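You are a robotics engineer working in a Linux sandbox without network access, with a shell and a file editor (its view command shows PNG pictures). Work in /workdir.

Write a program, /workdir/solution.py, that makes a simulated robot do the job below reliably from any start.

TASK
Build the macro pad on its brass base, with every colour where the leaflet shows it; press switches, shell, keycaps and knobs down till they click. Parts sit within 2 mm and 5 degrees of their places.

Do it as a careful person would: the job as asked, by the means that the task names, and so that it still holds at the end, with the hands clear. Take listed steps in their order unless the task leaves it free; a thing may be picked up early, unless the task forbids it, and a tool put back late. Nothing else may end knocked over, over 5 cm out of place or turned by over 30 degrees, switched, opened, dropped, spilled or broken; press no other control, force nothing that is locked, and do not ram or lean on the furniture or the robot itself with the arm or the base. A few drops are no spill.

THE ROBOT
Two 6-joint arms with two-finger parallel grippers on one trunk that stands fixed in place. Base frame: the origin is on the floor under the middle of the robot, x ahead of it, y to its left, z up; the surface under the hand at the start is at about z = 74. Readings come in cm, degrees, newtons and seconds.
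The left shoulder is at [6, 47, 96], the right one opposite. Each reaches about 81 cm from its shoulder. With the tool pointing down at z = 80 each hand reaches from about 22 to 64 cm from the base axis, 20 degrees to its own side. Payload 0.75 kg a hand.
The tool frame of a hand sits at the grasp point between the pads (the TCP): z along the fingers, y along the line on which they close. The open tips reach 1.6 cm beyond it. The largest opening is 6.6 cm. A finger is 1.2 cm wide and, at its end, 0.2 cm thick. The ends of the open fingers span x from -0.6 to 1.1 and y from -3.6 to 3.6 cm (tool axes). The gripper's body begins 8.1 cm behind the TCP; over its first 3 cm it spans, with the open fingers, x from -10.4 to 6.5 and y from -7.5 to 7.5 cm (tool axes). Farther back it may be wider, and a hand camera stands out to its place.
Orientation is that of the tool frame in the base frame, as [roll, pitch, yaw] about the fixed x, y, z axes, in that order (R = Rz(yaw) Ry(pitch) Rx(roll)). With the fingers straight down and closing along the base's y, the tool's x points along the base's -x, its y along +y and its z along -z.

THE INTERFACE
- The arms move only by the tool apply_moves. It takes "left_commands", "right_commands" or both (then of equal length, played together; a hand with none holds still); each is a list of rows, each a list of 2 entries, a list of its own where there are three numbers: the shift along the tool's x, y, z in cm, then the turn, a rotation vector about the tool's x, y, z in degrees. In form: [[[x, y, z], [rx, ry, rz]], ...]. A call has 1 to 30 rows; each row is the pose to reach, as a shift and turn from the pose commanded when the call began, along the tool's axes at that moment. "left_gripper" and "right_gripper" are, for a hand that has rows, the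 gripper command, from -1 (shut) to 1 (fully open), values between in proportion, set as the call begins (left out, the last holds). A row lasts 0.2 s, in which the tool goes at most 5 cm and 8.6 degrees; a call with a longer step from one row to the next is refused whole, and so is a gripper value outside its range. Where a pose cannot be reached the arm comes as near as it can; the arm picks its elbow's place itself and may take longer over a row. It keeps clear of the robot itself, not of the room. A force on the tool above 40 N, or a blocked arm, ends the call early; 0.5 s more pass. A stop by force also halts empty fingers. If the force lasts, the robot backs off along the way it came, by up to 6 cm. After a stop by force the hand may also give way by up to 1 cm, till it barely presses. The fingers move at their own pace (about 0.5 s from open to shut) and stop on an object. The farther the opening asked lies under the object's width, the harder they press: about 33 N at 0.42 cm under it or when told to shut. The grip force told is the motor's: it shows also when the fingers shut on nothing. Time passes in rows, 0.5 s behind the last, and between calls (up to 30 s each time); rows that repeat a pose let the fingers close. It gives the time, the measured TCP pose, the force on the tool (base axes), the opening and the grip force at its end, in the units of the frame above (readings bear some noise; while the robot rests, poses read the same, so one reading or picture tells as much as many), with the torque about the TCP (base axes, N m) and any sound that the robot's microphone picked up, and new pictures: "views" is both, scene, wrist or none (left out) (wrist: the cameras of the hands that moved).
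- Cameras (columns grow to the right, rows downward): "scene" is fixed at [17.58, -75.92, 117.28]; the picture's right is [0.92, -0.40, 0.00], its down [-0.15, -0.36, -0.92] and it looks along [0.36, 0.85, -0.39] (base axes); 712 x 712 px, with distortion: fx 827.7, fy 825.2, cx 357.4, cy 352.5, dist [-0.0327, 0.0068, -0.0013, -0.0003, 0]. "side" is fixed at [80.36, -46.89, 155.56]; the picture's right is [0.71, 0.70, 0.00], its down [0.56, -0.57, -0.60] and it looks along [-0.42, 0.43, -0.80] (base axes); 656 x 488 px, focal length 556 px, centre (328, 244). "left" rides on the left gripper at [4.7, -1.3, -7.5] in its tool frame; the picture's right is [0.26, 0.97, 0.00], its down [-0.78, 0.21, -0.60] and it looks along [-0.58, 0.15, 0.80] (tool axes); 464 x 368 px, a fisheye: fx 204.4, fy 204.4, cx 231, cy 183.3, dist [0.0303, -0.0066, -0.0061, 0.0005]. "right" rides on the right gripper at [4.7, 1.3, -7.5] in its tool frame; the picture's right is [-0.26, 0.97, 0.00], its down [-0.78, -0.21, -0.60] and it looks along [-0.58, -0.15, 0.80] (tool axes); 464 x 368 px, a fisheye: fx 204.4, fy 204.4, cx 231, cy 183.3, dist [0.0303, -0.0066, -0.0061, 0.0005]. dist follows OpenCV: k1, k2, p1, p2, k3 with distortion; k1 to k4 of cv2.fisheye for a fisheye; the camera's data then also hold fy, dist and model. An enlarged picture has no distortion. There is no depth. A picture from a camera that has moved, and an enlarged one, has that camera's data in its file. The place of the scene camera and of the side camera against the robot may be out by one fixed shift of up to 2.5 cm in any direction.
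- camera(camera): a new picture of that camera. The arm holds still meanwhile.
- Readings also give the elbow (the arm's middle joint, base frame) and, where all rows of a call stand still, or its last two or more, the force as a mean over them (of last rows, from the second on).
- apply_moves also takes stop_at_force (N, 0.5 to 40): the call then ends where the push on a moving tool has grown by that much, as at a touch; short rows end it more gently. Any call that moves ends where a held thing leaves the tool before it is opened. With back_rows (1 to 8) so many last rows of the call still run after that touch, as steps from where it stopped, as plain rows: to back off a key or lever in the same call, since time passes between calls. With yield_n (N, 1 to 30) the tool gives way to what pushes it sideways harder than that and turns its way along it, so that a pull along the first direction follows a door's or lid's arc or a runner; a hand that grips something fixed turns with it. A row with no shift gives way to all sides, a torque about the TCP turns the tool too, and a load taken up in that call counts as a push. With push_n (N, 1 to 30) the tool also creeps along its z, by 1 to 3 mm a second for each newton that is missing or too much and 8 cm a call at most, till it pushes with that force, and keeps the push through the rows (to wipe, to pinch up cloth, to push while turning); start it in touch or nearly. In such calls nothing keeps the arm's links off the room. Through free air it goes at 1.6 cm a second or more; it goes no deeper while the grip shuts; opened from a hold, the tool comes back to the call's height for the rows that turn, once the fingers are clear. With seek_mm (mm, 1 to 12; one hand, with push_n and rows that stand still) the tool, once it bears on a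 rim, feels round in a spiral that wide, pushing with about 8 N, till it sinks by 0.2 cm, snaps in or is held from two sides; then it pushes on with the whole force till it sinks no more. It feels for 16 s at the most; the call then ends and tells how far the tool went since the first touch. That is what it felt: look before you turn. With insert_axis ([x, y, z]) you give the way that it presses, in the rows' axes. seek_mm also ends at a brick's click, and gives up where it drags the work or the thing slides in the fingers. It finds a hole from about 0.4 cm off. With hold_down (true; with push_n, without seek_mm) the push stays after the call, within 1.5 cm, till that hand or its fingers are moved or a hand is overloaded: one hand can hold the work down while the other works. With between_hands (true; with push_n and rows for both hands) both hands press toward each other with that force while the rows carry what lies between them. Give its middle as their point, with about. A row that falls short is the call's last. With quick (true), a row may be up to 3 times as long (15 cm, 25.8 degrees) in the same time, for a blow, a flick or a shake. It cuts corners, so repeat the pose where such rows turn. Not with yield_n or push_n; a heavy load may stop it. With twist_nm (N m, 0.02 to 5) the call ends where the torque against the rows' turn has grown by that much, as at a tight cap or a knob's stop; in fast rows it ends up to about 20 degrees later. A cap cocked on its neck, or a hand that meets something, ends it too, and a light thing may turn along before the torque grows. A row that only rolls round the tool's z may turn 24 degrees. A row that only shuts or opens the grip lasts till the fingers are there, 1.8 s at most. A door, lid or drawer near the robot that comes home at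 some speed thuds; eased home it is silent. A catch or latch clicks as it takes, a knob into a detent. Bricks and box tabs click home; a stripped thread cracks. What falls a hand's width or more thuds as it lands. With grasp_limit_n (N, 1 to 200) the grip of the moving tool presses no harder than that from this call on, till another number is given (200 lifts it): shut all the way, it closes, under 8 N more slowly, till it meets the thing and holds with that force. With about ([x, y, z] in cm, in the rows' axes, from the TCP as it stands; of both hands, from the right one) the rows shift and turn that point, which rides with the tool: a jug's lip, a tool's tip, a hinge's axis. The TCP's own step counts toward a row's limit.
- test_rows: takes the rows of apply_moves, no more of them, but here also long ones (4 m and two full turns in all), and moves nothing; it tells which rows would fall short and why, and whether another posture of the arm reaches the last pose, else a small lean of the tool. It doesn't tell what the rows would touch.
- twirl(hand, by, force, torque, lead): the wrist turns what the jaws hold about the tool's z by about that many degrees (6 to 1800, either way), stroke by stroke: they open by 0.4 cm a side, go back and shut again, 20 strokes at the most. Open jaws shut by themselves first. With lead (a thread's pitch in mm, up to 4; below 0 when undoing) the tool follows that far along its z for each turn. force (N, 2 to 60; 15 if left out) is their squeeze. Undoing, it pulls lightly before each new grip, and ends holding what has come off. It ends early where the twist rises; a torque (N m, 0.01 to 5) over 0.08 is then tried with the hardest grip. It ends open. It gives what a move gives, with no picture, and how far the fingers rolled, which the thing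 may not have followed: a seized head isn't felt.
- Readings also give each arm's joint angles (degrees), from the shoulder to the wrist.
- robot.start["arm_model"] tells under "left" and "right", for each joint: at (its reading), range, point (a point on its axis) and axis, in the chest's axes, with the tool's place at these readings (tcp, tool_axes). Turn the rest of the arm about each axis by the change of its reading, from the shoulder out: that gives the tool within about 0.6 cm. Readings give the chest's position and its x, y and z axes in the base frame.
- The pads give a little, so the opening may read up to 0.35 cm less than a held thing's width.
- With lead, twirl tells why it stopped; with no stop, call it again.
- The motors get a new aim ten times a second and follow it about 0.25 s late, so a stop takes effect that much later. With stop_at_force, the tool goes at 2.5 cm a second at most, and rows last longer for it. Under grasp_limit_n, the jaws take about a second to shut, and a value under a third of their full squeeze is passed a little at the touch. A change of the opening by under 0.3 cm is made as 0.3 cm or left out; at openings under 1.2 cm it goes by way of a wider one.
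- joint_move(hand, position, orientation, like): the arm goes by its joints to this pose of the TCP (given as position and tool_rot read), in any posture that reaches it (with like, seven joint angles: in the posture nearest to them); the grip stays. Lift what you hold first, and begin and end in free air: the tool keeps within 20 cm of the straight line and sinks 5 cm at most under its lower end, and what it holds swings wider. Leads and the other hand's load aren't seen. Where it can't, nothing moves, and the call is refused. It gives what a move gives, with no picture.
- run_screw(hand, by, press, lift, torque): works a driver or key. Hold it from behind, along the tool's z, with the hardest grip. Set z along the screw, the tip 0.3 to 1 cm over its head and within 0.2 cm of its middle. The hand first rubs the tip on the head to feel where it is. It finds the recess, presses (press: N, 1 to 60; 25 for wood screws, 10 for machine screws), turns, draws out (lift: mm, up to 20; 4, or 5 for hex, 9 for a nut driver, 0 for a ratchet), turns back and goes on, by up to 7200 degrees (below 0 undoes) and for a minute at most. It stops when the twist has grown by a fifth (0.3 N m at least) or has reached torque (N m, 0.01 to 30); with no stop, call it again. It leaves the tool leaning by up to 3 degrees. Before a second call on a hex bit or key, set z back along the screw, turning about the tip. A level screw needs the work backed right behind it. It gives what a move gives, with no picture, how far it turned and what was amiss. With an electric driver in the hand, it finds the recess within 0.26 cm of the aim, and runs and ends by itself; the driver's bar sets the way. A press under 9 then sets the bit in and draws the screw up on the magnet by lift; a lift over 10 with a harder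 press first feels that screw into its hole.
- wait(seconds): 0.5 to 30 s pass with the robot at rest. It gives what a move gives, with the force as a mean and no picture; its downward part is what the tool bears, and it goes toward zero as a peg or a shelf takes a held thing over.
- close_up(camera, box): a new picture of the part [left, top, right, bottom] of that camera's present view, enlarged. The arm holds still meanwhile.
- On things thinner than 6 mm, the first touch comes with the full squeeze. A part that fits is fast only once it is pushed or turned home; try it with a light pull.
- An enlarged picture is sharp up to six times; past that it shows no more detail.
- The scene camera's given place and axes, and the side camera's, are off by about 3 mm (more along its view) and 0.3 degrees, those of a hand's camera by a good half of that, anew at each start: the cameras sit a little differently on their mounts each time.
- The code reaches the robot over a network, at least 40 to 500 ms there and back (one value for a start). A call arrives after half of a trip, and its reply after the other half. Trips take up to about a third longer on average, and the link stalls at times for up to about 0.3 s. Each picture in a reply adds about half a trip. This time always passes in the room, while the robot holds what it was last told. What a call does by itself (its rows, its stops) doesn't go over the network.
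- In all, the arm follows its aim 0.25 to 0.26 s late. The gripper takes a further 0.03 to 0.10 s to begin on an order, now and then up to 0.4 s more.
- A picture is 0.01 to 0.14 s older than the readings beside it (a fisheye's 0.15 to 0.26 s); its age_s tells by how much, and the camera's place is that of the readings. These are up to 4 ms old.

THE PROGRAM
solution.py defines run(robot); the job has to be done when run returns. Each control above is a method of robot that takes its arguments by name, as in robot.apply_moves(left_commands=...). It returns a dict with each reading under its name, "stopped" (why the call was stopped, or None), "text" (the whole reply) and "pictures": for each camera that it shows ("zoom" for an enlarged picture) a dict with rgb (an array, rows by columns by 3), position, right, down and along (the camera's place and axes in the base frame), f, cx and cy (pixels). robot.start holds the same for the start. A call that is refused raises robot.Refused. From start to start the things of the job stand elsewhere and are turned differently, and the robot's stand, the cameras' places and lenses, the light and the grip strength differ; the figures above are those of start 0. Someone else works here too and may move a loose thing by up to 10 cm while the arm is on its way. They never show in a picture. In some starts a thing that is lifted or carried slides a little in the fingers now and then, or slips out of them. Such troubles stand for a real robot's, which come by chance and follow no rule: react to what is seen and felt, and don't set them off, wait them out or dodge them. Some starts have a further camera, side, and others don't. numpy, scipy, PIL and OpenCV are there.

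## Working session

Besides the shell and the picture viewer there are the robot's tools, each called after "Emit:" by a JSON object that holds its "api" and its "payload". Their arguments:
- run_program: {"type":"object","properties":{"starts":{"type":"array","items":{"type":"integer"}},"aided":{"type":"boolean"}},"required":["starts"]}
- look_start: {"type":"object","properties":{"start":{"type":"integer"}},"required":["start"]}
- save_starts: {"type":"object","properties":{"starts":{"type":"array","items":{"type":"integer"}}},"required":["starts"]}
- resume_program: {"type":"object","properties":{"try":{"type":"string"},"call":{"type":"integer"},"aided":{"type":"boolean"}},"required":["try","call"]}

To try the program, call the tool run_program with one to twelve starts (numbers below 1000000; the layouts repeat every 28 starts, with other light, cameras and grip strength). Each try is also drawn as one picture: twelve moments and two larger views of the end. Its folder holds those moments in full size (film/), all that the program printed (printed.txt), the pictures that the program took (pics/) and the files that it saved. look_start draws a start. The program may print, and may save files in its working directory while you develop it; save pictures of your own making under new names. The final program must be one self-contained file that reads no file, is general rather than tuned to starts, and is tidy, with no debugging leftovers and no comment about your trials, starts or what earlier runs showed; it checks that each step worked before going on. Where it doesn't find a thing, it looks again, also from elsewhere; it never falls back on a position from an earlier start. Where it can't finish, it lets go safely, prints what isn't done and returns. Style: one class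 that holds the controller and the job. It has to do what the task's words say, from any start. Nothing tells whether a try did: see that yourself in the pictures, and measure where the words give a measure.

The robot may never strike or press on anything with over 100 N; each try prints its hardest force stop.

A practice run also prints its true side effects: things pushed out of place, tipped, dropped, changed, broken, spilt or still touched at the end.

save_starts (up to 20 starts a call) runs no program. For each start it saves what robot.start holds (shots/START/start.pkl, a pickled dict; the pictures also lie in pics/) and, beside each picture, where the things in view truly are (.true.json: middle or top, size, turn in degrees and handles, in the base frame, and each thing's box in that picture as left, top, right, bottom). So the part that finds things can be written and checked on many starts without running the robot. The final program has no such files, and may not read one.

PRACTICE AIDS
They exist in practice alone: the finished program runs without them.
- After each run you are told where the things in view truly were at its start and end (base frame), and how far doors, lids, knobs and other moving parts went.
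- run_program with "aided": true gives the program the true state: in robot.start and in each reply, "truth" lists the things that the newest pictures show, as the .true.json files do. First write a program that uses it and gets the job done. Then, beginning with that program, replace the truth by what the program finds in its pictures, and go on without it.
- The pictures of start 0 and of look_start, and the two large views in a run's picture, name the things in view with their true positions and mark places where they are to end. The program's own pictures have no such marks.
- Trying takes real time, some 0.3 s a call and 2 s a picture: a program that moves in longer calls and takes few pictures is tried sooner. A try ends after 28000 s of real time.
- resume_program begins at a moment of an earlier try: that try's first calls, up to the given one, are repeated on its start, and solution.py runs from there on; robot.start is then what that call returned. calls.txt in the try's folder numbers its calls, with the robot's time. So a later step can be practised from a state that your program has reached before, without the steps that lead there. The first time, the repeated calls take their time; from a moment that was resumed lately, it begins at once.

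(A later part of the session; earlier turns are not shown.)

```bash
            doubt = doubt_of((0.3, 0.3, 0.05), (*np.sqrt(prior.diagonal()[3:5]), 6 if thing.small else 2))
            doubt[:3, :3] += np.outer(ray, ray) / ray[2] ** 2 * prior[2, 2]
            fits.append(self.match(hand, thing, views, pose, doubt, others, 3))
        found = max(fits, key=lambda f: f.score)
        if found.ok:
            suppose(found.pose)
            self.learn(hand, thing, found)
        return found.ok

    def search(self, hand, things, near):
        """Looks for things round a point, and then from the other lookouts, the nearest first."""
        lookouts = sorted([(x, hand.side * y) for x, y in LOOKOUTS], key=lambda p: apart(p, near))
        for middle in [np.array([*p[:2], TABLE]) for p in [near] + lookouts]:
            missing = [thing for thing in things if not thing.known]
            view = self.look_out(hand, middle) if missing else None
            for thing in missing if view else ():
                view.T, last = self.corrected(hand, view.reading) @ hand.mount, thing.pose
                guesses = sightings(view, thing, middle, hand.white, self.in_the_way(hand))
                thing.known = any(self.confirm(hand, thing, guess.pose) for guess in guesses if not self.taken(guess.pose, thing))
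                if not thing.known:
                    thing.pose = last

    def taken(self, pose, thing):
        """Whether a place is known to be that of another part."""
        return any(part.known and part.small == thing.small and apart(part.pose[:3, 3], pose[:3, 3]) < 1.2
                   for part in self.parts)

    def find(self, hand, thing):
        """Makes sure that a thing's place is known."""
        near = (50, 20 * hand.side * (thing is not self.pad)) if thing.pose is None else thing.pose[:3, 3]
        self.search(hand, [thing], near)
        if not thing.known and not self.other(hand).held:
            self.search(self.other(hand), [thing], near)
        if not thing.known:
            raise Trouble(f"the {thing.name} is nowhere to be seen")

    # ------------------------------------------------------------ gripping

    def holds(self, hand, thing):
        """The ways to hold a thing, each as a cost, the tool's pose in the thing's frame and the width between the fingers."""
        turn, (hx, hy) = 90 + 90 * hand.side, thing.half
        if thing is self.pad:
            return [(0.01 * (along + lean), grasp((-hand.side * along, 0, thing.tips), turn, lean), 2 * hy)
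                    for along in (0, 4, 7) for lean in (0, 10, 18, 26)]
        if thing is self.case_tray or thing is self.key_tray:
            rim = [(0.02 * abs(x), grasp((x, 0.15 - hy, thing.tips), turn), 0.3) for x in range(-8, 9)]
            rails = [(0.1 + 0.002 * abs(y), grasp((x, y, thing.tips), -90), 0.6) for x in (-5, 5) for y in range(-9, 5)]
            return rim + rails * (thing is self.case_tray)
        return [(0.01 * abs(along) + 0.3 * higher + 0.02 * (flip > 0), grasp((along, 0, thing.tips + higher), turn + flip), 2 * hy)
                for along in ((0,) if thing.small else (0, -1.5, 1.5, -3, 3))
                for higher in (0, 0.2, 0.35) for flip in (0, 180)]

    def choose_hold(self, hand, thing):
        """The hold within reach that leaves the open fingers most clear of other things, or None."""
        around = [each for each in self.things if each is not thing and each.known and each is not self.other(hand).held]
        ranked = []
        for cost, grip, width in self.holds(hand, thing):
            opening, tool = min(width + (1.2 if width > 1 else 2.2), OPEN), thing.pose @ grip
            tips = apply(tool, [TIP + (x * (0.5 + 0.35 * up), side * (opening / 2 + y * (0.2 + 0.45 * up)), -up)
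                                for x in (-1, 0, 1) for side in (-1, 1) for y in (0, 1) for up in (0, 0.8, 1.6, 2.4)])
            clear = min([tips[:, 2].min() - TABLE] + [clearance(each.form, apply(inv(each.pose), tips)) for each in around])
            ranked.append(SimpleNamespace(cost=cost - min(clear, 0.25 if width > 1 else 1.0), grip=grip, width=width, opening=opening))
        ranked.sort(key=lambda hold: hold.cost)
        return next((hold for hold in ranked if self.reaches(hand, thing.pose @ hold.grip)), None)

    def seize(self, hand, thing, hold):
        """Brings the fingers round a thing, looking at it twice on the way down, and shuts them."""
        clear = max(thing.top - thing.tips, 0)
        self.park(self.other(hand))
        self.travel(hand, shifted(thing.pose @ hold.grip, (0, 0, clear + 2.5)), opening=hold.opening)
        self.insist(hand, thing)
        if apart(self.where(hand)[:3, 3], (thing.pose @ hold.grip)[:3, 3]) > 0.5:
            self.line(hand, shifted(thing.pose @ hold.grip, (0, 0, clear + 2)), 0.6)
        self.lower(hand, thing.pose @ hold.grip, clear + 0.6, 0.2)
        self.insist(hand, thing)
        if self.lower(hand, thing.pose @ hold.grip, 0, 0.08) > 0.4:
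            raise Trouble(f"the fingers don't get round the {thing.name}")
        self.fingers(hand, 0, grasp_limit_n=thing.squeeze)
        if not max(hold.width - 0.4, 0.1) < hand.opening < hold.width + 0.15:
            thing.known = False
            raise Trouble(f"the grip on the {thing.name} missed")
        hand.held, hand.grip, hand.hold = thing, inv(self.where(hand)) @ thing.pose, hold

    def let_go(self, hand):
        """Opens the fingers round what they hold, and lifts them clear."""
        self.relax(hand)
        thing, hand.held = hand.held, None
        pose = self.where(hand) @ hand.grip
        if thing.rest:
            self.suppose(thing, pose, 0.2, 2)
        else:
            self.suppose(thing, levelled(pose, TABLE), (0.3, 0.3, 0.02), (0.05, 0.05, 1.5))
        self.fingers(hand, min(hand.hold.opening, hand.hold.width + 0.9))
        self.rise(hand, 3)

    def drag(self, hand, thing, stops):
        """Slides the pad or a tray over the table through level poses, and sees where it has got to."""
        hold = self.choose_hold(hand, thing)
        if hold is None:
            raise Trouble(f"the {thing.name} is out of reach")
        self.seize(hand, thing, hold)
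        for stop in stops(thing.pose):
            self.line(hand, shifted(stop, (0, 0, 0.05)) @ inv(hand.grip), 0.9)
        self.let_go(hand)
        self.insist(hand, thing)

    # ------------------------------------------------------------ bringing things within reach

    def move_pad(self, goal):
        """Drags the pad to a pose, passing between the trays only straight toward or away from the robot."""
        def stops(start):
            near, far = sorted((start[:3, 3], goal[:3, 3]), key=lambda p: p[0])
            corner = frame((min(near[0] + 3, far[0]), far[1], TABLE), turn_of(goal))
            return [corner, goal] if far[0] - near[0] > 3 else [goal]

        far = max(self.pad.pose, goal, key=lambda T: T[0, 3])[:3, 3]
        hand = min(self.hands, key=lambda hand: (hand.held is not None, apart(far, hand.chain.points[SHOULDER]) - hand.side))
        self.drag(hand, self.pad, stops, goal)

    def haul(self, tray, by):
        """Slides a tray by a step, with all that lies on it."""
        hand = self.hand_for(tray)
        self.find(hand, tray)
        start, riders = tray.pose, [part for part in self.parts if self.tray_under(part) is tray]
        try:
            self.drag(hand, tray, lambda pose: [shifted(pose, by)], shifted(start, by))
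        finally:
            tray.hauled += tray.pose[:3, 3] - start[:3, 3]
            for part in riders:
                part.pose, part.known = tray.pose @ inv(start) @ part.pose, False
        self.search(hand, riders, tray.pose[:3, 3])

    def tray_under(self, part):
        for tray in self.case_tray, self.key_tray:
            if part.known and tray.pose is not None and (np.abs(apply(inv(tray.pose), part.pose[:3, 3])[:2]) < tray.half).all():
                return tray
        return None

    def bring_near(self, hand, part):
        """Hauls the tray under a part toward the robot till the hand reaches all that lies on it."""
        tray = self.tray_under(part)
        if tray is None:
            raise Trouble(f"the {part.name} is out of reach")
        way = unit(np.array([-1.0, -(tray is self.key_tray), 0]))
        places = [each.pose[:3, 3] for each in self.parts if self.tray_under(each) is tray]
        for length in np.arange(2, 16, 0.5):
            if max(apart(p + length * way, hand.chain.points[SHOULDER]) for p in places) < REACH - 1.5:
                break
        self.haul(tray, length * way)

    # ------------------------------------------------------------ building

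    def pick(self, hand, part):
        self.find(hand, part)
        if self.choose_hold(hand, part) is None:
            self.bring_near(hand, part)
            self.find(hand, part)
        hold = self.choose_hold(hand, part)
        if hold is None:
            raise Trouble(f"the {part.name} is out of reach")
        self.seize(hand, part, hold)
        self.rise(hand, 3)
        self.measure_grip(hand)

    def insert(self, hand, part):
        """Carries the held part over its place on the pad and lets it down as far as it slides."""
        def goal(height=0.0):
            return shifted(self.pad.pose @ part.place @ inv(hand.grip), (0, 0, height))

        self.park(self.other(hand))
        self.travel(hand, goal(part.entry + 2.5) @ frame((0, -2 if part.small else -4, 0)))
        self.measure_grip(hand)
        self.insist(hand, self.pad)
        self.line(hand, goal(part.entry + 1.5), 0.6)
        self.measure_grip(hand)
        self.measure(hand, self.pad)
        self.lower(hand, goal(), part.entry + 0.1, 0.04)
        if self.lower(hand, goal(), 0.2 * (part.kind == "switch"), 0.2, 0.5) > part.free:
            raise Trouble(f"the {part.name} doesn't slide into its place")

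    def press(self, hand, snaps, most):
        """Presses ever harder till a snap is heard."""
        for force in range(8, most + 1, 6):
            if self.snaps == snaps:
                self.bear(hand, force)

    def tap(self, hand, part, snaps):
        """Presses a part that lies in its place with the shut fingertips."""
        goal = self.pad.pose @ part.place @ grasp(part.button, 90 + 90 * hand.side)
        self.travel(hand, shifted(goal, (0, 0, 1.8))) if not part.small else None
        self.fingers(hand, 0, grasp_limit_n=200)
        self.lower(hand, goal, 0.55)
        self.lower(hand, goal, 0, 0.2)
        self.press(hand, snaps, 26)
        self.relax(hand)
        self.rise(hand, 3)

    def sits(self, hand, part):
        """Looks at a part on the pad. Tells whether it is in its place, or gives None if it can't be made out."""
        pad = SimpleNamespace(**{**vars(self.pad), "form": shape(self.pad.form, moved(part.form, part.place))})
        place, others = self.pad.pose @ part.place, self.in_the_way(hand)
        views = self.close_ups(hand, pad.form, self.pad.pose, others, 0.5)
        whole = self.match(hand, pad, views, self.pad.pose, self.expect(hand, self.pad)[1], others)
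        place, others = whole.pose @ part.place, others + [(self.pad.form, whole.pose)]
        found = self.match(hand, part, views, place, doubt_of((0.1, 0.1, 0.2), 1.5), others)
        if not (whole.ok and found.ok):
            return None
        off = np.abs(change_of(inv(place) @ found.pose))
        return off[:2].max() < 0.2 and off[2] < 0.25 and off[3:].max() < 5

    def assemble(self, part):
        """Takes a part and puts it in its place on the pad."""
        hand = self.hand_for(part)
        self.find(hand, self.pad)
        if apart(self.pad.pose[:3, 3], WORKPLACE[:3, 3]) > 1.2 or abs(wrap(yaw_of(self.pad.pose) - yaw_of(WORKPLACE))) > 6:
            self.home = self.pad.pose if self.home is None else self.home
            self.move_pad(WORKPLACE)
        if hand.held is None:
            self.pick(hand, part)
        snaps = self.snaps
        self.insert(hand, part)
        if part.kind != "switch":
            self.press(hand, snaps, 20 if part.button else 8)
        self.let_go(hand)
        if part.button and self.snaps == snaps:
            self.tap(hand, part, snaps)
        if self.sits(hand, part) is False or (part.button and self.snaps == snaps):
            raise Trouble(f"the {part.name} isn't home")
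        self.pad.form = shape(self.pad.form, moved(part.form, part.place))
        if not part.small:
            self.pad.colour, self.pad.face = part.colour, part.seat + part.face
        self.pad.top = max(self.pad.top, part.seat + part.top)
        self.parts.remove(part)
        part.known = False

    def recover(self, hand):
        """Gets a hand into free air after a mishap. It keeps a part only if that is still well in its fingers."""
        thing = hand.held
        if thing and thing.rest and hand.opening > hand.hold.width - 0.4:
            self.relax(hand)
        elif thing:
            self.let_go(hand)
            thing.known = False
        elif self.where(hand)[2, 3] < TRAVEL - 1:
            self.relax(hand)
            self.fingers(hand, min(hand.opening + 1, OPEN))
        if self.where(hand)[2, 3] < TRAVEL + 3:
            self.rise(hand, TRAVEL + 4 - self.where(hand)[2, 3])
            self.jump(hand, self.where(hand))

    def persist(self, step, *arguments):
        """Tries a step till it works."""
        for tries_left in range(TRIES - 1, -1, -1):
            try:
                return step(*arguments)
            except Trouble as trouble:
                print(f"{trouble}; " + ("trying again" if tries_left else "giving up"))
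                for hand in self.hands:
                    self.recover(hand)
                if not tries_left:
                    raise

    def wake(self):
        """Brings each hand to its own side, the one that is farther over first."""
        for hand in sorted(self.hands, key=lambda hand: -hand.side * hand.tool[1, 3]):
            self.jump(hand, self.parking(hand))
            self.find_fingers(hand)

    def survey(self):
        self.find(self.left, self.pad)
        for tray in self.case_tray, self.key_tray:
            hand = self.hand_for(tray)
            self.search(hand, [tray], self.pad.pose[:3, 3] + (0, 25 * hand.side, 0))
            near = (tray if tray.known else self.pad).pose[:3, 3]
            self.search(hand, [part for part in self.parts if self.hand_for(part) is hand], near)

    def put_back(self, thing):
        if thing is self.pad:
            self.find(self.left, thing)
            if self.home is not None and apart(thing.pose[:3, 3], self.home[:3, 3]) > 1.5:
                self.move_pad(self.home)
        elif np.linalg.norm(thing.hauled) > 1.5:
            self.haul(thing, -thing.hauled)

    def run(self):
        self.persist(self.wake)
        self.persist(self.survey)
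        for part in list(self.parts):
            self.persist(self.assemble, part)
        for thing in self.case_tray, self.key_tray, self.pad:
            self.persist(self.put_back, thing)
        for hand in self.hands:
            self.park(hand)
E
python3 - <<'E'
s=open('/workdir/src/40_builder.py').read()
s=s.replace('''    def choose_hold(self, hand, thing):
        """The hold within reach that leaves the open fingers most clear of other things, or None."""''','''    def choose_hold(self, hand, thing, goal):
        """The hold that leaves the open fingers most clear of other things, within reach here and at a goal, or None."""''')
s=s.replace("if self.reaches(hand, thing.pose @ hold.grip)), None)","if all(self.reaches(hand, T @ hold.grip) for T in (thing.pose, goal))), None)")
s=s.replace('''    def drag(self, hand, thing, stops):
        """Slides the pad or a tray over the table through level poses, and sees where it has got to."""
        hold = self.choose_hold(hand, thing)''','''    def drag(self, hand, thing, stops):
        """Slides the pad or a tray over the table through level poses, and sees where it has got to."""
        hold = self.choose_hold(hand, thing, stops[-1])''')
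s=s.replace("for stop in stops(thing.pose):","for stop in stops:")
a=s.index("        def stops(start):"); b=s.index("    def haul(")
s=s[:a]+'''        near, far = sorted((self.pad.pose[:3, 3], goal[:3, 3]), key=lambda p: p[0])
        corner = frame((near[0] + 3, far[1], TABLE), turn_of(goal))
        hand = min(self.hands, key=lambda hand: (hand.held is not None, apart(far, hand.chain.points[SHOULDER]) - hand.side))
        self.drag(hand, self.pad, [corner, goal] if far[0] > corner[0, 3] else [goal])

'''+s[b:]
s=s.replace("self.drag(hand, tray, lambda pose: [shifted(pose, by)], shifted(start, by))","self.drag(hand, tray, [shifted(start, by)])")
s=s.replace('''        if self.choose_hold(hand, part) is None:
            self.bring_near(hand, part)
            self.find(hand, part)
        hold = self.choose_hold(hand, part)
''','''        if self.choose_hold(hand, part, self.pad.pose @ part.place) is None:
            self.bring_near(hand, part)
            self.find(hand, part)
        hold = self.choose_hold(hand, part, self.pad.pose @ part.place)
''')
s=s.replace("held=None, grip=None)","held=None, grip=None, hold=None)")
open('/workdir/src/40_builder.py','w').write(s)
E
cat > dev/hook.py <<'E'


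import pickle, time, traceback
np.set_printoptions(precision=2,suppress=True,linewidth=220)
LOG=open('log.txt','w',buffering=1)
def say(*a): print(*a,file=LOG)
def draw(v,items,others=(),k=1):
    im=cv2.resize(v.rgb[...,::-1],None,fx=k,fy=k,interpolation=cv2.INTER_CUBIC)
    for i,(form,pose) in enumerate(items):
        s=seen_edges(v,form,pose,list(others)+[it for j,it in enumerate(items) if j!=i],4.0)
        for p in s.pixels: cv2.circle(im,tuple(np.round(((p+.5)*k-.5)*16).astype(int)),14,[(0,0,255),(255,0,255),(255,255,0)][i%3],-1,cv2.LINE_AA,4)
    return im
def p6(T): return np.r_[T[:3,3],turn_of(T@frame(turn=(0,0,-yaw_of(T))))[:2],yaw_of(T)]
class Dev(PadBuilder):
    def __init__(s,robot):
        s.n=0; s.truth={}; s.shots=0; s.t=0; s.log=[]; s.pics=0; s.depth=0; s.ctx=[]
        super().__init__(robot); s.note(robot.start)
    def note(s,r):
        held=[h.held.name for h in s.hands if h.held]
        for t in r.get('truth') or []:
            o=s.truth.get(t['name']); s.truth[t['name']]=t
            if o and 'size' in t and np.linalg.norm(np.subtract(o['centre'],t['centre']))>.45 and not any(all(w in t['name'].split() for w in n.split()) for n in held):
                say('   MOVED',s.n,t['name'],o['centre'],o['yaw'],'->',t['centre'],t['yaw'],'tilt',t['tilt'],t['foot_top_z'])
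        s.t=r.get('t',s.t)
    def call(s,control,**k):
        s.n+=1; r=super().call(control,**k); s.note(r)
        if 'left_position' in r:
            for h in s.hands: h.force=np.array(r[h.name+'_ft_force'])
            s.log.append((s.n,control,[(x.joints,x.force,x.tool,x.command) for x in s.hands]))
        for line in r['text'].split('\n'):
            if line.startswith('heard'): say('   SOUND',s.n,line[:200])
        if r.get('stopped'): say('   STOPPED',s.n,r['stopped'])
        return r
    def trd(s,name):
        for k,t in s.truth.items():
            if all(w in k.split() for w in name.split()[name.endswith('base'):]): return t
    def true(s,name):
        t=s.trd(name); return frame((*t['centre'][:2],t['foot_top_z'][0]),(0,0,t['yaw'])) if t else None
    def err(s,thing):
        t=s.trd(thing.name)
        if not t: return ''
        return f"err {(p6(thing.pose)-p6(s.true(thing.name)))[[0,1,2,5]]} tilt {tilt_of(thing.pose):.1f}/{t['tilt']}"
    def picture(s,hand,box=None):
        v=super().picture(hand,box); s.pics+=1; v.index=s.pics; return v
    def match(s,hand,thing,views,pose,doubt,others,*a):
        t=time.process_time(); f=super().match(hand,thing,views,pose,doubt,others,*a); s.shots+=1; t=time.process_time()-t
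        if views:
            ims=[cv2.resize(draw(v,[(thing.form,f.pose)],others),(464,464)) for v in views]; cv2.imwrite(f'v{s.shots:03d}_m.jpg',np.hstack(ims),[cv2.IMWRITE_JPEG_QUALITY,85])
            pickle.dump(dict(views=[{k:x for k,x in vars(v).items() if k not in('rgb','slopes')} for v in views],form=thing.form if thing.kind=='base' else None,pose=pose,doubt=doubt,others=[p for _,p in others],opening=hand.opening,held=hand.held and hand.held.name,white=hand.white,found=f,name=thing.name,ctx=s.ctx[-1],true=s.trd(thing.name)),open(f'f{s.shots:03d}.pkl','wb'))
        say('  '*s.depth+f'[{s.n}] v{s.shots} {s.ctx[-1]} {thing.name}',p6(f.pose),'d',gap(pose,f.pose),f'{f.score:.2f} n{f.count} {t:.1f}s','' if f.ok else 'NO'); return f
    def lower(s,hand,goal,*a,**k):
        n=s.n; z=super().lower(hand,goal,*a,**k); say('  '*s.depth+f'[{s.n}] lower {s.n-n} {a}',gap(goal,s.where(hand)),hand.force,hand.opening); return z
    def bear(s,hand,force):
        z=hand.tool[2,3]; super().bear(hand,force); say('  '*s.depth+f'[{s.n}] bear {force} dz {hand.tool[2,3]-z:.2f}',hand.force,hand.opening)
    def keep(s,tag):
        d={k:v for k,v in vars(s).items() if k not in('robot','log')}
        for x in s.hands: x.eye.slopes=None
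        pickle.dump(d,open(f'state_{s.n}.pkl','wb')); say(f'== {tag}: call {s.n} t {s.t:.0f}')
def traced(name,loud):
    inner=getattr(PadBuilder,name)
    def f(s,*a,**k):
        thing=next((x for x in a if hasattr(x,'kind')),None)
        if name in('assemble','put_back'): s.keep(name+' '+thing.name)
        if loud: say('  '*s.depth+f'[{s.n}] > {name}',*[x.name for x in a if hasattr(x,'name')],*[x for x in a if isinstance(x,np.ndarray) and x.ndim==1],*[f'hold {p6(x.grip@frame(TIP)@inv(DOWN))} cost {x.cost:.2f}' for x in a if hasattr(x,'cost')])
        s.depth+=loud; s.ctx.append(name)
        try: r=inner(s,*a,**k)
        except Trouble as e:
            if not getattr(e,'told',0): e.told=1; say('  '*s.depth+f'[{s.n}] TROUBLE in {name}: {e}')
            raise
        finally: s.depth-=loud; s.ctx.pop()
        if name in('confirm','measure') and r: say('  '*s.depth+'   ',s.err(thing),'hand',a[0].error)
        if name=='seize': say('  '*s.depth+'    grip',a[0].opening,a[0].force)
        if name=='sits':
            A,B=s.true('base'),s.true(thing.name)
            say('  '*s.depth+'    SITS',r,*([p6(inv(A@thing.place)@B)[[0,1,2,5]],s.trd(thing.name)['tilt']] if A is not None and B is not None else []))
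        return r
    setattr(Dev,name,f)
for n in 'assemble put_back look_out seize drag haul insert tap recover let_go'.split():
    if hasattr(PadBuilder,n): traced(n,1)
for n in 'confirm measure measure_grip sits pick search'.split(): traced(n,0)
def resumed(robot,path):
    b=Dev.__new__(Dev); vars(b).update(pickle.load(open('/workdir/runs/'+path+'.pkl','rb'))); b.robot=robot; b.log=[]; b.pics=0; n=b.snaps; b.read(robot.start); b.snaps=n
    for t,new in zip(b.things,things_of_the_job()):
        for k,v in vars(new).items():
            if not hasattr(t,k) or (t is not b.pad and (k in KINDS[t.kind] or k in('form','place'))): setattr(t,k,v)
    return b
def guarded(b,f):
    try: f()
    except Exception: say(traceback.format_exc()); print(traceback.format_exc()[-300:])
    finally: say('END',b.n,'t',b.t,'pics',b.pics,'cpu',time.process_time()); pickle.dump(b.log,open('joints.pkl','wb'))
E
cat > tmp/e17.py <<'E'
def run(robot):
    b=Dev(robot)
    def f(): b.wake(); b.survey()
    guarded(b,f)
E
cat > tmp/full.py <<'E'
def run(robot):
    b=Dev(robot); guarded(b,b.run)
E
cat > build.sh <<'E'
#!/bin/bash
# build.sh [extra files] -> solution.py
cd /workdir; for f in src/[0-4]*.py; do cat $f | sed -e :a -e '/^\n*$/{$d;N;ba' -e '}'; echo; echo; done > solution.py; cat "$@" >> solution.py; python3 -m py_compile solution.py
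E
./build.sh dev/hook.py tmp/e17.py; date
```

```text
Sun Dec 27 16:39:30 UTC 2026
```

Emit:
{"api": "run_program", "payload": {"starts": [113,117,119,122], "aided": true}}

```text
start 113: the program ran to its end; ended at 54 s after 54 calls; force stops 0; side effects: none; picture: runs/031_start113/film.png
truly, at the start (base frame, cm): green pad board middle [56.6, 17.2, 76.5], turned -91.0 degrees; silver pad plate middle [63.1, 26.5, 75.4], turned -90.0 degrees; cream pad shell middle [43.3, 26.4, 76.1], turned 10.0 degrees; teal pad switch middle [56.5, -30.7, 75.8], turned -90.0 degrees; orange pad switch middle [56.5, -18.1, 75.8], turned -90.0 degrees; purple pad switch middle [56.5, -34.9, 75.8], turned -90.0 degrees; pink pad switch middle [56.5, -22.3, 75.8], turned -90.0 degrees; white pad switch middle [56.5, -26.5, 75.8], turned -90.0 degrees; red pad keycap middle [51.5, -22.1, 75.0], turned -90.0 degrees; yellow pad keycap middle [51.5, -35.3, 75.0], turned -90.0 degrees; green pad keycap middle [51.5, -26.5, 75.0], turned -90.0 degrees; blue pad keycap middle [51.5, -17.7, 75.0], turned -90.0 degrees; grey pad keycap middle [51.5, -30.9, 75.0], turned -90.0 degrees; gold pad knob middle [46.5, -30.0, 75.1], turned -90.0 degrees; silver pad knob middle [46.5, -23.0, 75.1], turned -90.0 degrees; black key parts tray middle [51.5, -26.5, 74.7], turned -90.0 degrees
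truly, at the end (base frame, cm): green pad board middle [56.6, 17.2, 76.5], turned -91.0 degrees; silver pad plate middle [63.1, 26.5, 75.4], turned -90.0 degrees; cream pad shell middle [43.3, 26.4, 76.1], turned 10.0 degrees; teal pad switch middle [56.5, -30.7, 75.8], turned -90.0 degrees; orange pad switch middle [56.5, -18.1, 75.8], turned -90.0 degrees; purple pad switch middle [56.5, -34.9, 75.8], turned -90.0 degrees; pink pad switch middle [56.5, -22.3, 75.8], turned -90.0 degrees; white pad switch middle [56.5, -26.5, 75.8], turned -90.0 degrees; red pad keycap middle [51.5, -22.1, 75.0], turned -90.0 degrees; yellow pad keycap middle [51.5, -35.3, 75.0], turned -90.0 degrees; green pad keycap middle [51.5, -26.5, 75.0], turned -90.0 degrees; blue pad keycap middle [51.5, -17.7, 75.0], turned -90.0 degrees; grey pad keycap middle [51.5, -30.9, 75.0], turned -90.0 degrees; gold pad knob middle [46.5, -30.0, 75.1], turned -90.0 degrees; silver pad knob middle [46.5, -23.0, 75.1], turned -90.0 degrees; black key parts tray middle [51.5, -26.5, 74.7], turned -90.0 degrees

start 117: the program ran to its end; ended at 71 s after 48 calls; force stops 0; side effects: none; picture: runs/031_start117/film.png
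truly, at the start (base frame, cm): green pad board middle [60.0, 31.5, 76.4], turned -90.0 degrees; silver pad plate middle [68.1, 31.5, 75.4], turned -90.0 degrees; cream pad shell middle [51.9, 31.5, 76.0], turned -90.0 degrees; teal pad switch middle [61.8, -26.0, 75.8], turned -87.0 degrees; orange pad switch middle [61.2, -13.4, 75.8], turned -87.0 degrees; purple pad switch middle [62.0, -30.2, 75.8], turned -87.0 degrees; pink pad switch middle [61.4, -17.6, 75.8], turned -87.0 degrees; white pad switch middle [61.6, -21.8, 75.8], turned -87.0 degrees; red pad keycap middle [56.4, -17.6, 75.0], turned -87.0 degrees; yellow pad keycap middle [57.0, -30.8, 75.0], turned -87.0 degrees; green pad keycap middle [56.6, -22.0, 75.0], turned -87.0 degrees; blue pad keycap middle [56.2, -13.2, 75.0], turned -87.0 degrees; grey pad keycap middle [56.8, -26.4, 75.0], turned -87.0 degrees; gold pad knob middle [51.8, -25.7, 75.1], turned -87.0 degrees; silver pad knob middle [51.4, -18.7, 75.1], turned -87.0 degrees; black key parts tray middle [56.6, -22.0, 74.7], turned -87.0 degrees
truly, at the end (base frame, cm): green pad board middle [60.0, 31.5, 76.4], turned -90.0 degrees; silver pad plate middle [68.1, 31.5, 75.4], turned -90.0 degrees; cream pad shell middle [51.9, 31.5, 76.0], turned -90.0 degrees; teal pad switch middle [61.8, -26.0, 75.8], turned -87.0 degrees; orange pad switch middle [61.2, -13.4, 75.8], turned -87.0 degrees; purple pad switch middle [62.0, -30.2, 75.8], turned -87.0 degrees; pink pad switch middle [61.4, -17.6, 75.8], turned -87.0 degrees; white pad switch middle [61.6, -21.8, 75.8], turned -87.0 degrees; red pad keycap middle [56.4, -17.6, 75.0], turned -87.0 degrees; yellow pad keycap middle [57.0, -30.8, 75.0], turned -87.0 degrees;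 green pad keycap middle [56.6, -22.0, 75.0], turned -87.0 degrees; blue pad keycap middle [56.2, -13.2, 75.0], turned -87.0 degrees; grey pad keycap middle [56.8, -26.4, 75.0], turned -87.0 degrees; gold pad knob middle [51.8, -25.7, 75.1], turned -87.0 degrees; silver pad knob middle [51.4, -18.7, 75.1], turned -87.0 degrees; black key parts tray middle [56.6, -22.0, 74.7], turned -87.0 degrees

start 119: the program ran to its end; ended at 53 s after 40 calls; force stops 0; side effects: none; picture: runs/031_start119/film.png
truly, at the start (base frame, cm): green pad board middle [55.6, 41.6, 76.4], turned -86.0 degrees; silver pad plate middle [63.1, 36.5, 75.4], turned -90.0 degrees; cream pad shell middle [46.5, 30.8, 76.0], turned 97.0 degrees; teal pad switch middle [55.5, -22.4, 75.8], turned -94.0 degrees; orange pad switch middle [56.3, -9.8, 75.8], turned -94.0 degrees; purple pad switch middle [55.2, -26.6, 75.8], turned -94.0 degrees; pink pad switch middle [56.0, -14.0, 75.8], turned -94.0 degrees; white pad switch middle [55.8, -18.2, 75.8], turned -94.0 degrees; red pad keycap middle [51.1, -13.5, 75.0], turned -94.0 degrees; yellow pad keycap middle [50.2, -26.7, 75.0], turned -94.0 degrees; green pad keycap middle [50.8, -17.9, 75.0], turned -94.0 degrees; blue pad keycap middle [51.3, -9.1, 75.0], turned -94.0 degrees; grey pad keycap middle [50.5, -22.3, 75.0], turned -94.0 degrees; gold pad knob middle [45.6, -21.1, 75.1], turned -94.0 degrees; silver pad knob middle [46.0, -14.1, 75.1], turned -94.0 degrees; brass pad base middle [49.0, 10.0, 75.1], turned -90.0 degrees
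truly, at the end (base frame, cm): green pad board middle [55.6, 41.6, 76.4], turned -86.0 degrees; silver pad plate middle [63.1, 36.5, 75.4], turned -90.0 degrees; cream pad shell middle [46.5, 30.8, 76.0], turned 97.0 degrees; teal pad switch middle [55.5, -22.4, 75.8], turned -94.0 degrees; orange pad switch middle [56.3, -9.8, 75.8], turned -94.0 degrees; purple pad switch middle [55.2, -26.6, 75.8], turned -94.0 degrees; pink pad switch middle [56.0, -14.0, 75.8], turned -94.0 degrees; white pad switch middle [55.8, -18.2, 75.8], turned -94.0 degrees; red pad keycap middle [51.1, -13.5, 75.0], turned -94.0 degrees; yellow pad keycap middle [50.2, -26.7, 75.0], turned -94.0 degrees; green pad keycap middle [50.8, -17.9, 75.0], turned -94.0 degrees; blue pad keycap middle [51.3, -9.1, 75.0], turned -94.0 degrees; grey pad keycap middle [50.5, -22.3, 75.0], turned -94.0 degrees; gold pad knob middle [45.6, -21.1, 75.1], turned -94.0 degrees; silver pad knob middle [46.0, -14.1, 75.1], turned -94.0 degrees; black key parts tray middle [50.8, -17.9, 74.7], turned -94.0 degrees

start 122: the program ran to its end; ended at 43 s after 39 calls; force stops 0; side effects: none; picture: runs/031_start122/film.png
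truly, at the start (base frame, cm): green pad board middle [55.0, 21.5, 76.4], turned -90.0 degrees; silver pad plate middle [63.1, 21.5, 75.4], turned -90.0 degrees; cream pad shell middle [45.6, 20.9, 76.1], turned -112.0 degrees; teal pad switch middle [56.1, -35.8, 75.8], turned -91.0 degrees; orange pad switch middle [56.4, -23.2, 75.8], turned -91.0 degrees; purple pad switch middle [56.1, -40.0, 75.8], turned -91.0 degrees; pink pad switch middle [56.3, -27.4, 75.8], turned -91.0 degrees; white pad switch middle [56.2, -31.6, 75.8], turned -91.0 degrees; red pad keycap middle [51.3, -27.1, 75.0], turned -91.0 degrees; yellow pad keycap middle [51.0, -40.3, 75.0], turned -91.0 degrees; green pad keycap middle [51.2, -31.5, 75.0], turned -91.0 degrees; blue pad keycap middle [51.4, -22.7, 75.0], turned -91.0 degrees; grey pad keycap middle [51.1, -35.9, 75.0], turned -91.0 degrees; gold pad knob middle [46.2, -34.8, 75.1], turned -91.0 degrees; silver pad knob middle [46.3, -27.8, 75.1], turned -91.0 degrees; brass pad base middle [49.0, -5.0, 75.1], turned -90.0 degrees
truly, at the end (base frame, cm): green pad board middle [55.0, 21.5, 76.4], turned -90.0 degrees; silver pad plate middle [63.1, 21.5, 75.4], turned -90.0 degrees; cream pad shell middle [45.6, 20.9, 76.1], turned -112.0 degrees; teal pad switch middle [56.1, -35.8, 75.8], turned -91.0 degrees; orange pad switch middle [56.4, -23.2, 75.8], turned -91.0 degrees; purple pad switch middle [56.1, -40.0, 75.8], turned -91.0 degrees; pink pad switch middle [56.3, -27.4, 75.8], turned -91.0 degrees; white pad switch middle [56.2, -31.6, 75.8], turned -91.0 degrees; red pad keycap middle [51.3, -27.1, 75.0], turned -91.0 degrees; yellow pad keycap middle [51.0, -40.3, 75.0], turned -91.0 degrees; green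 pad keycap middle [51.2, -31.5, 75.0], turned -91.0 degrees; blue pad keycap middle [51.4, -22.7, 75.0], turned -91.0 degrees; grey pad keycap middle [51.1, -35.9, 75.0], turned -91.0 degrees; gold pad knob middle [46.2, -34.8, 75.1], turned -91.0 degrees; silver pad knob middle [46.3, -27.8, 75.1], turned -91.0 degrees; black key parts tray middle [51.2, -31.5, 74.7], turned -91.0 degrees
```

```bash
cd /workdir; cut -c1-170 runs/031_start113/log.txt; for s in 117 119 122; do echo; grep -E "look_out|NO|END|Trace|Error" runs/031_start$s/log.txt | cut -c1-170; grep -o "err.*tilt [^ ]*" runs/031_start$s/log.txt | head -7; done
```

```text
[6] > look_out left [50.  0. 74.]
[10] v1 confirm brass base [ 48.42   1.37  74.03   1.61   1.82 -88.18] d [0.04 0.02 0.03 1.61 1.82 0.17] 0.73 n1109 0.2s 
    err [0.06 0.8  0.   1.84] tilt 0.0/0 hand [-0.    0.   -0.1   0.17 -2.41 -0.01]
[10] > look_out left [49.06 25.8  74.  ]
[14] v2 confirm black case tray [ 54.76  27.25  73.59   0.21   1.23 -88.39] d [ 0.45  0.05 -0.41  0.2   1.23 -0.91] 0.70 n463 0.2s 
[14] v3 confirm black case tray [  53.94   26.47   74.23   -0.07    0.18 -178.37] d [-0.38 -0.73  0.23 -0.07  0.18 -0.89] 0.45 n462 0.2s NO
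    err [ 0.2   0.7  -0.01  1.61] tilt 0.0/0 hand [-0.01  0.    0.1   0.52 -3.55 -0.01]
[14] > look_out left [55.2 27.2 74. ]
[17] v4 confirm green board [57.12 17.67 75.33 -2.72 -2.22 90.51] d [-0.1   0.08  0.13 -2.69 -2.24 -1.11] 0.56 n415 0.1s 
[17] v5 confirm green board [ 57.03  17.73  75.55  -1.7   -0.61 -89.12] d [-0.19  0.14  0.35 -1.7  -0.62 -0.79] 0.79 n424 0.1s 
    err [0.43 0.54 0.43 1.88] tilt 1.8/2 hand [-0.01  0.    0.1   0.56 -3.53 -0.01]
[18] v6 confirm silver plate [63.24 27.23 75.45 -0.2  -0.42 91.51] d [-0.05  0.03  0.25 -0.2  -0.42 -0.17] 0.62 n509 0.2s 
[18] v7 confirm silver plate [ 63.26  27.22  75.42  -0.11  -0.4  -88.43] d [-0.03  0.03  0.22 -0.11 -0.4  -0.1 ] 0.79 n511 0.1s 
    err [0.16 0.72 0.22 1.57] tilt 0.4/0 hand [-0.01  0.    0.1   0.56 -3.53 -0.01]
[19] v8 confirm cream shell [68.68 27.49 75.97  0.19  2.02 91.81] d [-0.85  0.29  0.77  0.19  2.02  0.15] 0.36 n458 0.2s NO
[19] v9 confirm cream shell [ 68.74  27.44  75.88   0.23   2.18 -88.14] d [-0.78  0.24  0.68  0.24  2.18  0.19] 0.36 n461 0.1s NO
[20] v10 confirm cream shell [69.08 21.87 75.57 -4.55  3.2  87.8 ] d [-0.17  0.08  0.37 -4.47  3.3   2.55] 0.32 n455 0.1s NO
[20] v11 confirm cream shell [ 69.3   22.1   75.26  -4.12   3.74 -91.87] d [ 0.04  0.31  0.06 -4.02  3.85  2.87] 0.30 n457 0.1s NO
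[21] v12 confirm cream shell [45.1  13.31 75.36 -1.34  1.18  0.91] d [-0.09  0.18  0.16 -1.33  1.19  0.92] 0.20 n487 0.1s NO
[21] v13 confirm cream shell [  45.1    13.3    75.34   -1.31    1.01 -179.  ] d [-0.09  0.17  0.14 -1.31  1.02  1.02] 0.21 n461 0.1s NO
[21] > look_out left [55. 25. 74.]
[24] v14 confirm cream shell [44.41  7.09 75.65  1.68  1.8  91.44] d [-0.05  0.75  0.45  1.68  1.8  -0.21] 0.20 n278 0.1s NO
[24] v15 confirm cream shell [ 44.4    7.06  75.64   1.47   1.98 -88.53] d [-0.05  0.72  0.44  1.47  1.98 -0.18] 0.20 n282 0.1s NO
[25] v16 confirm cream shell [45.31 13.53 75.78 -0.04  0.64  1.53] d [ 0.04  0.43  0.58 -0.03  0.65  1.53] 0.21 n456 0.1s NO
[25] v17 confirm cream shell [  45.3    13.54   75.78   -0.04    0.45 -178.42] d [ 0.03  0.43  0.58 -0.03  0.45  1.58] 0.22 n433 0.1s NO
[26] v18 confirm cream shell [69.27 20.11 75.28 -4.23  3.81 88.04] d [ 0.21  0.25  0.08 -4.13  3.92  2.77] 0.28 n458 0.1s NO
[26] v19 confirm cream shell [ 69.16  19.96  75.43  -5.41   3.75 -92.94] d [ 0.1   0.1   0.23 -5.34  3.84  1.76] 0.26 n463 0.1s NO
[26] > look_out left [43. 25. 74.]
[29] v20 confirm cream shell [43.48 26.81 75.13 -4.32  2.54 11.76] d [ 0.21 -0.08 -0.07 -4.35  2.49 -1.23] 0.85 n358 0.1s 
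[29] v21 confirm cream shell [  43.49   26.81   75.12   -3.96    2.87 -168.26] d [ 0.22 -0.08 -0.08 -3.99  2.82 -1.25] 0.65 n343 0.1s 
    err [0.19 0.43 0.74 1.76] tilt 4.9/6 hand [-0.01  0.    0.1   0.63 -3.52 -0.02]
[29] > look_out right [ 49.32 -24.27  74.  ]
[34] v22 confirm black key tray [ 51.74 -26.11  74.1    0.08  -0.32 -87.42] d [-0.03 -0.09  0.1   0.08 -0.32 -0.5 ] 0.86 n430 0.1s 
    err [0.12 0.36 0.   2.58] tilt 0.0/0 hand [ 0.    0.   -0.07  0.07  0.33  0.  ]
[34] > look_out right [ 51.62 -26.14  74.  ]
[37] v23 confirm teal switch [ 56.63 -30.24  75.41   0.26   0.88 -87.3 ] d [-0.32  0.06  0.21  0.28  0.88  2.71] 0.60 n200 0.1s 
    err [0.15 0.46 0.51 2.7 ] tilt 0.9/0 hand [ 0.    0.   -0.07  0.04  0.29  0.  ]
[38] v24 confirm orange switch [ 51.71 -35.23  74.33   0.49  -0.68 -87.76] d [-0.04 -0.25 -0.87  0.48 -0.69  2.23] 0.33 n213 0.1s NO
[39] v25 confirm orange switch [ 46.42 -30.03  76.77  -0.01   0.11 -73.34] d [-0.26  0.01  1.57 -0.    0.11  3.15] 0.16 n230 0.1s NO
[40] v26 confirm orange switch [ 46.16  -8.36  74.73  -0.03  -0.62 -87.35] d [-0.26  0.1  -0.47 -0.05 -0.62  2.65] 0.30 n150 0.1s NO
[41] v27 confirm orange switch [ 49.81  -9.38  75.18  -0.23  -0.33 -86.95] d [ 0.4  -0.27 -0.02 -0.26 -0.3  12.02] 0.18 n156 0.1s NO
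[42] v28 confirm purple switch [ 56.74 -34.41  75.6    0.27   0.36 -87.58] d [-0.34  0.05  0.4   0.28  0.36  2.42] 0.61 n214 0.1s 
    err [0.24 0.49 0.69 2.42] tilt 0.4/0 hand [ 0.    0.   -0.08  0.03  0.28  0.  ]
[43] v29 confirm pink switch [ 56.24 -21.9   75.52   0.14   0.26 -87.17] d [-0.2  -0.05  0.32  0.14  0.26  2.83] 0.65 n210 0.1s 
    err [-0.26  0.4   0.62  2.83] tilt 0.3/0 hand [ 0.    0.   -0.08  0.01  0.28  0.  ]
[44] v30 confirm white switch [ 56.36 -26.1   75.62   0.08  -0.28 -87.24] d [-0.33 -0.09  0.42  0.07 -0.28  2.76] 0.62 n220 0.1s 
    err [-0.14  0.4   0.72  2.76] tilt 0.3/0 hand [ 0.    0.   -0.08  0.    0.3   0.  ]
[45] v31 confirm red keycap [ 51.29 -21.92  74.63  -0.24  -0.33 -87.43] d [-0.21 -0.2   0.23 -0.24 -0.32  2.57] 0.88 n86 0.1s 
    err [-0.22  0.18  0.23  2.57] tilt 0.4/0 hand [ 0.    0.   -0.08  0.02  0.31  0.  ]
[46] v32 confirm yellow keycap [ 51.91 -35.08  74.56  -0.23  -0.69 -87.58] d [-0.11  0.03  0.16 -0.24 -0.68  2.43] 0.82 n92 0.1s 
    err [0.4  0.23 0.15 2.42] tilt 0.7/0 hand [ 0.    0.   -0.08  0.04  0.32 -0.  ]
[47] v33 confirm green keycap [ 51.49 -26.29  74.58  -0.17  -0.03 -87.49] d [-0.14 -0.02  0.18 -0.17 -0.03  2.51] 0.78 n101 0.1s 
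    err [-0.01  0.21  0.18  2.51] tilt 0.2/0 hand [ 0.   -0.   -0.08  0.05  0.32 -0.  ]
[48] v34 confirm blue keycap [ 51.06 -17.57  74.7   -0.03  -0.5  -87.4 ] d [-0.31 -0.4   0.3  -0.04 -0.5   2.61] 0.85 n83 0.1s 
    err [-0.45  0.12  0.3   2.6 ] tilt 0.5/0 hand [ 0.    0.   -0.08  0.05  0.34 -0.  ]
[49] v35 confirm grey keycap [ 51.69 -30.65  74.48   0.92   0.47 -86.48] d [-0.19  0.04  0.08  0.94  0.44  3.53] 0.59 n91 0.1s 
    err [0.2  0.23 0.09 3.52] tilt 1.0/0 hand [ 0.    0.   -0.08 -0.    0.35  0.  ]
[50] v36 confirm gold knob [ 46.72 -30.02  74.19  -0.14  -1.22 -90.  ] d [-0.1   0.02 -0.21 -0.14 -1.22  0.  ] 0.67 n130 0.1s 
    err [ 0.2  -0.02 -0.2  -0.  ] tilt 1.2/0 hand [ 0.    0.   -0.08  0.02  0.39  0.  ]
[51] v37 confirm silver knob [ 46.36 -22.99  74.24  -0.2   -0.47 -90.  ] d [-0.06 -0.1  -0.16 -0.2  -0.47  0.  ] 0.65 n130 0.1s 
    err [-0.15  0.01 -0.15 -0.  ] tilt 0.5/0 hand [ 0.    0.   -0.07  0.03  0.41 -0.  ]
[51] > look_out right [ 55. -25.  74.]
[54] v38 confirm orange switch [ 56.2  -17.79  75.22   0.99  -1.06 -87.39] d [-0.1  -0.07  0.02  0.96 -1.08  2.6 ] 0.61 n210 0.1s 
    err [-0.32  0.29  0.31  2.61] tilt 1.3/0 hand [ 0.    0.   -0.07 -0.01  0.48  0.  ]
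END 54 t 53.7 pics 41 cpu 12.000671938

[6] > look_out left [50.  0. 74.]
[10] > look_out left [53.93 29.37 74.  ]
[14] > look_out left [60.05 30.5  74.  ]
[18] v4 confirm green board [59.92 31.04 75.32 -0.18 -0.81 83.86] d [ 0.12  0.03  0.12 -0.17 -0.81 -1.27] 0.53 n922 0.3s NO
[21] > look_out right [ 53.98 -20.73  74.  ]
[26] > look_out right [ 56.85 -21.73  74.  ]
[30] v12 confirm orange switch [ 57.54 -30.67  74.27   0.29  -1.03 -85.54] d [ 0.17 -0.23 -0.93  0.25 -1.04  4.45] 0.37 n213 0.1s NO
[31] v13 confirm orange switch [ 55.44  -4.13  75.09  -0.06   0.06 -90.38] d [ 0.28 -0.34 -0.11 -0.06  0.06 -0.38] 0.19 n150 0.1s NO
[32] v14 confirm orange switch [ 56.34 -17.56  74.52   1.81  -1.7  -86.03] d [-0.12 -0.12 -0.68  1.75 -1.76  3.94] 0.32 n204 0.1s NO
[33] v15 confirm orange switch [ 51.75  -3.21  74.91  -0.14  -0.56 -89.14] d [-0.29  0.05 -0.29 -0.14 -0.56  0.86] 0.31 n146 0.1s NO
[43] > look_out right [ 55. -25.  74.]
[45] > look_out right [ 55. -10.  74.]
END 48 t 69.0 pics 36 cpu 9.757851487
err [-0.07 -0.63  0.   -6.2 ] tilt 0.0/0
err [ 0.05 -1.   -0.01 -6.24] tilt 0.0/0
err [-0.08 -0.44  0.11 -6.23] tilt 0.9/0
err [-0.14 -1.29  0.18 -6.22] tilt 0.8/0
err [-0.03  0.46  0.12 -6.22] tilt 1.1/0
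err [ 0.25  0.27 -0.    1.19] tilt 0.0/0
err [0.34 0.48 0.58 1.03] tilt 0.7/0

[6] > look_out left [50.  0. 74.]
[10] > look_out left [48.83 35.36 74.  ]
[14] > look_out left [55.16 36.86 74.  ]
[20] > look_out right [ 48.91 -14.69  74.  ]
[25] > look_out right [ 51.17 -18.53  74.  ]
[37] v20 confirm grey keycap [ 46.23 -14.17  73.89  -0.16  -0.93 -54.79] d [ 0.    0.2  -0.51 -0.16 -0.93  0.1 ] 0.20 n84 0.1s NO
END 40 t 44.4 pics 30 cpu 8.834525021
err [-0.17  0.36  0.    1.68] tilt 0.0/0
err [ 0.16  0.36 -0.    1.34] tilt 0.0/0
err [-0.    0.29  0.95  1.66] tilt 5.3/6
err [0.1  0.37 0.18 1.35] tilt 0.6/0
err [0.24 0.02 0.38 1.  ] tilt 1.7/2
err [ 0.37 -0.63 -0.    2.4 ] tilt 0.0/0
err [ 0.35 -0.18  0.89  2.63] tilt 0.4/0

[6] > look_out left [50.  0. 74.]
[9] > look_out left [49.06 19.79 74.  ]
[13] v3 confirm black case tray [54.41 20.27 74.03  0.26 -0.31 -1.41] d [-0.95 -0.92  0.03  0.25 -0.31  0.69] 0.50 n467 0.2s NO
[13] > look_out left [55.   21.21 74.  ]
[19] > look_out right [ 48.71 -30.17  74.  ]
[24] > look_out right [ 51.45 -31.37  74.  ]
[28] v12 confirm orange switch [ 51.18 -40.34  74.46   0.46  -0.98 -90.12] d [-0.14 -0.26 -0.74  0.46 -0.98 -0.12] 0.34 n215 0.1s NO
END 39 t 36.8 pics 29 cpu 8.587864886
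err [ 0.06 -0.21  0.   -2.12] tilt 0.0/0
err [-0.   -0.29 -0.01 -1.42] tilt 0.0/0
err [-0.07 -0.16  0.11 -1.64] tilt 0.8/0
err [-0.07 -0.38  0.16 -1.6 ] tilt 0.4/0
err [-0.08  0.1   0.24 -1.49] tilt 0.3/1
err [ 0.25  0.13 -0.    0.88] tilt 0.0/0
err [0.24 0.21 0.65 1.06] tilt 0.8/0
```

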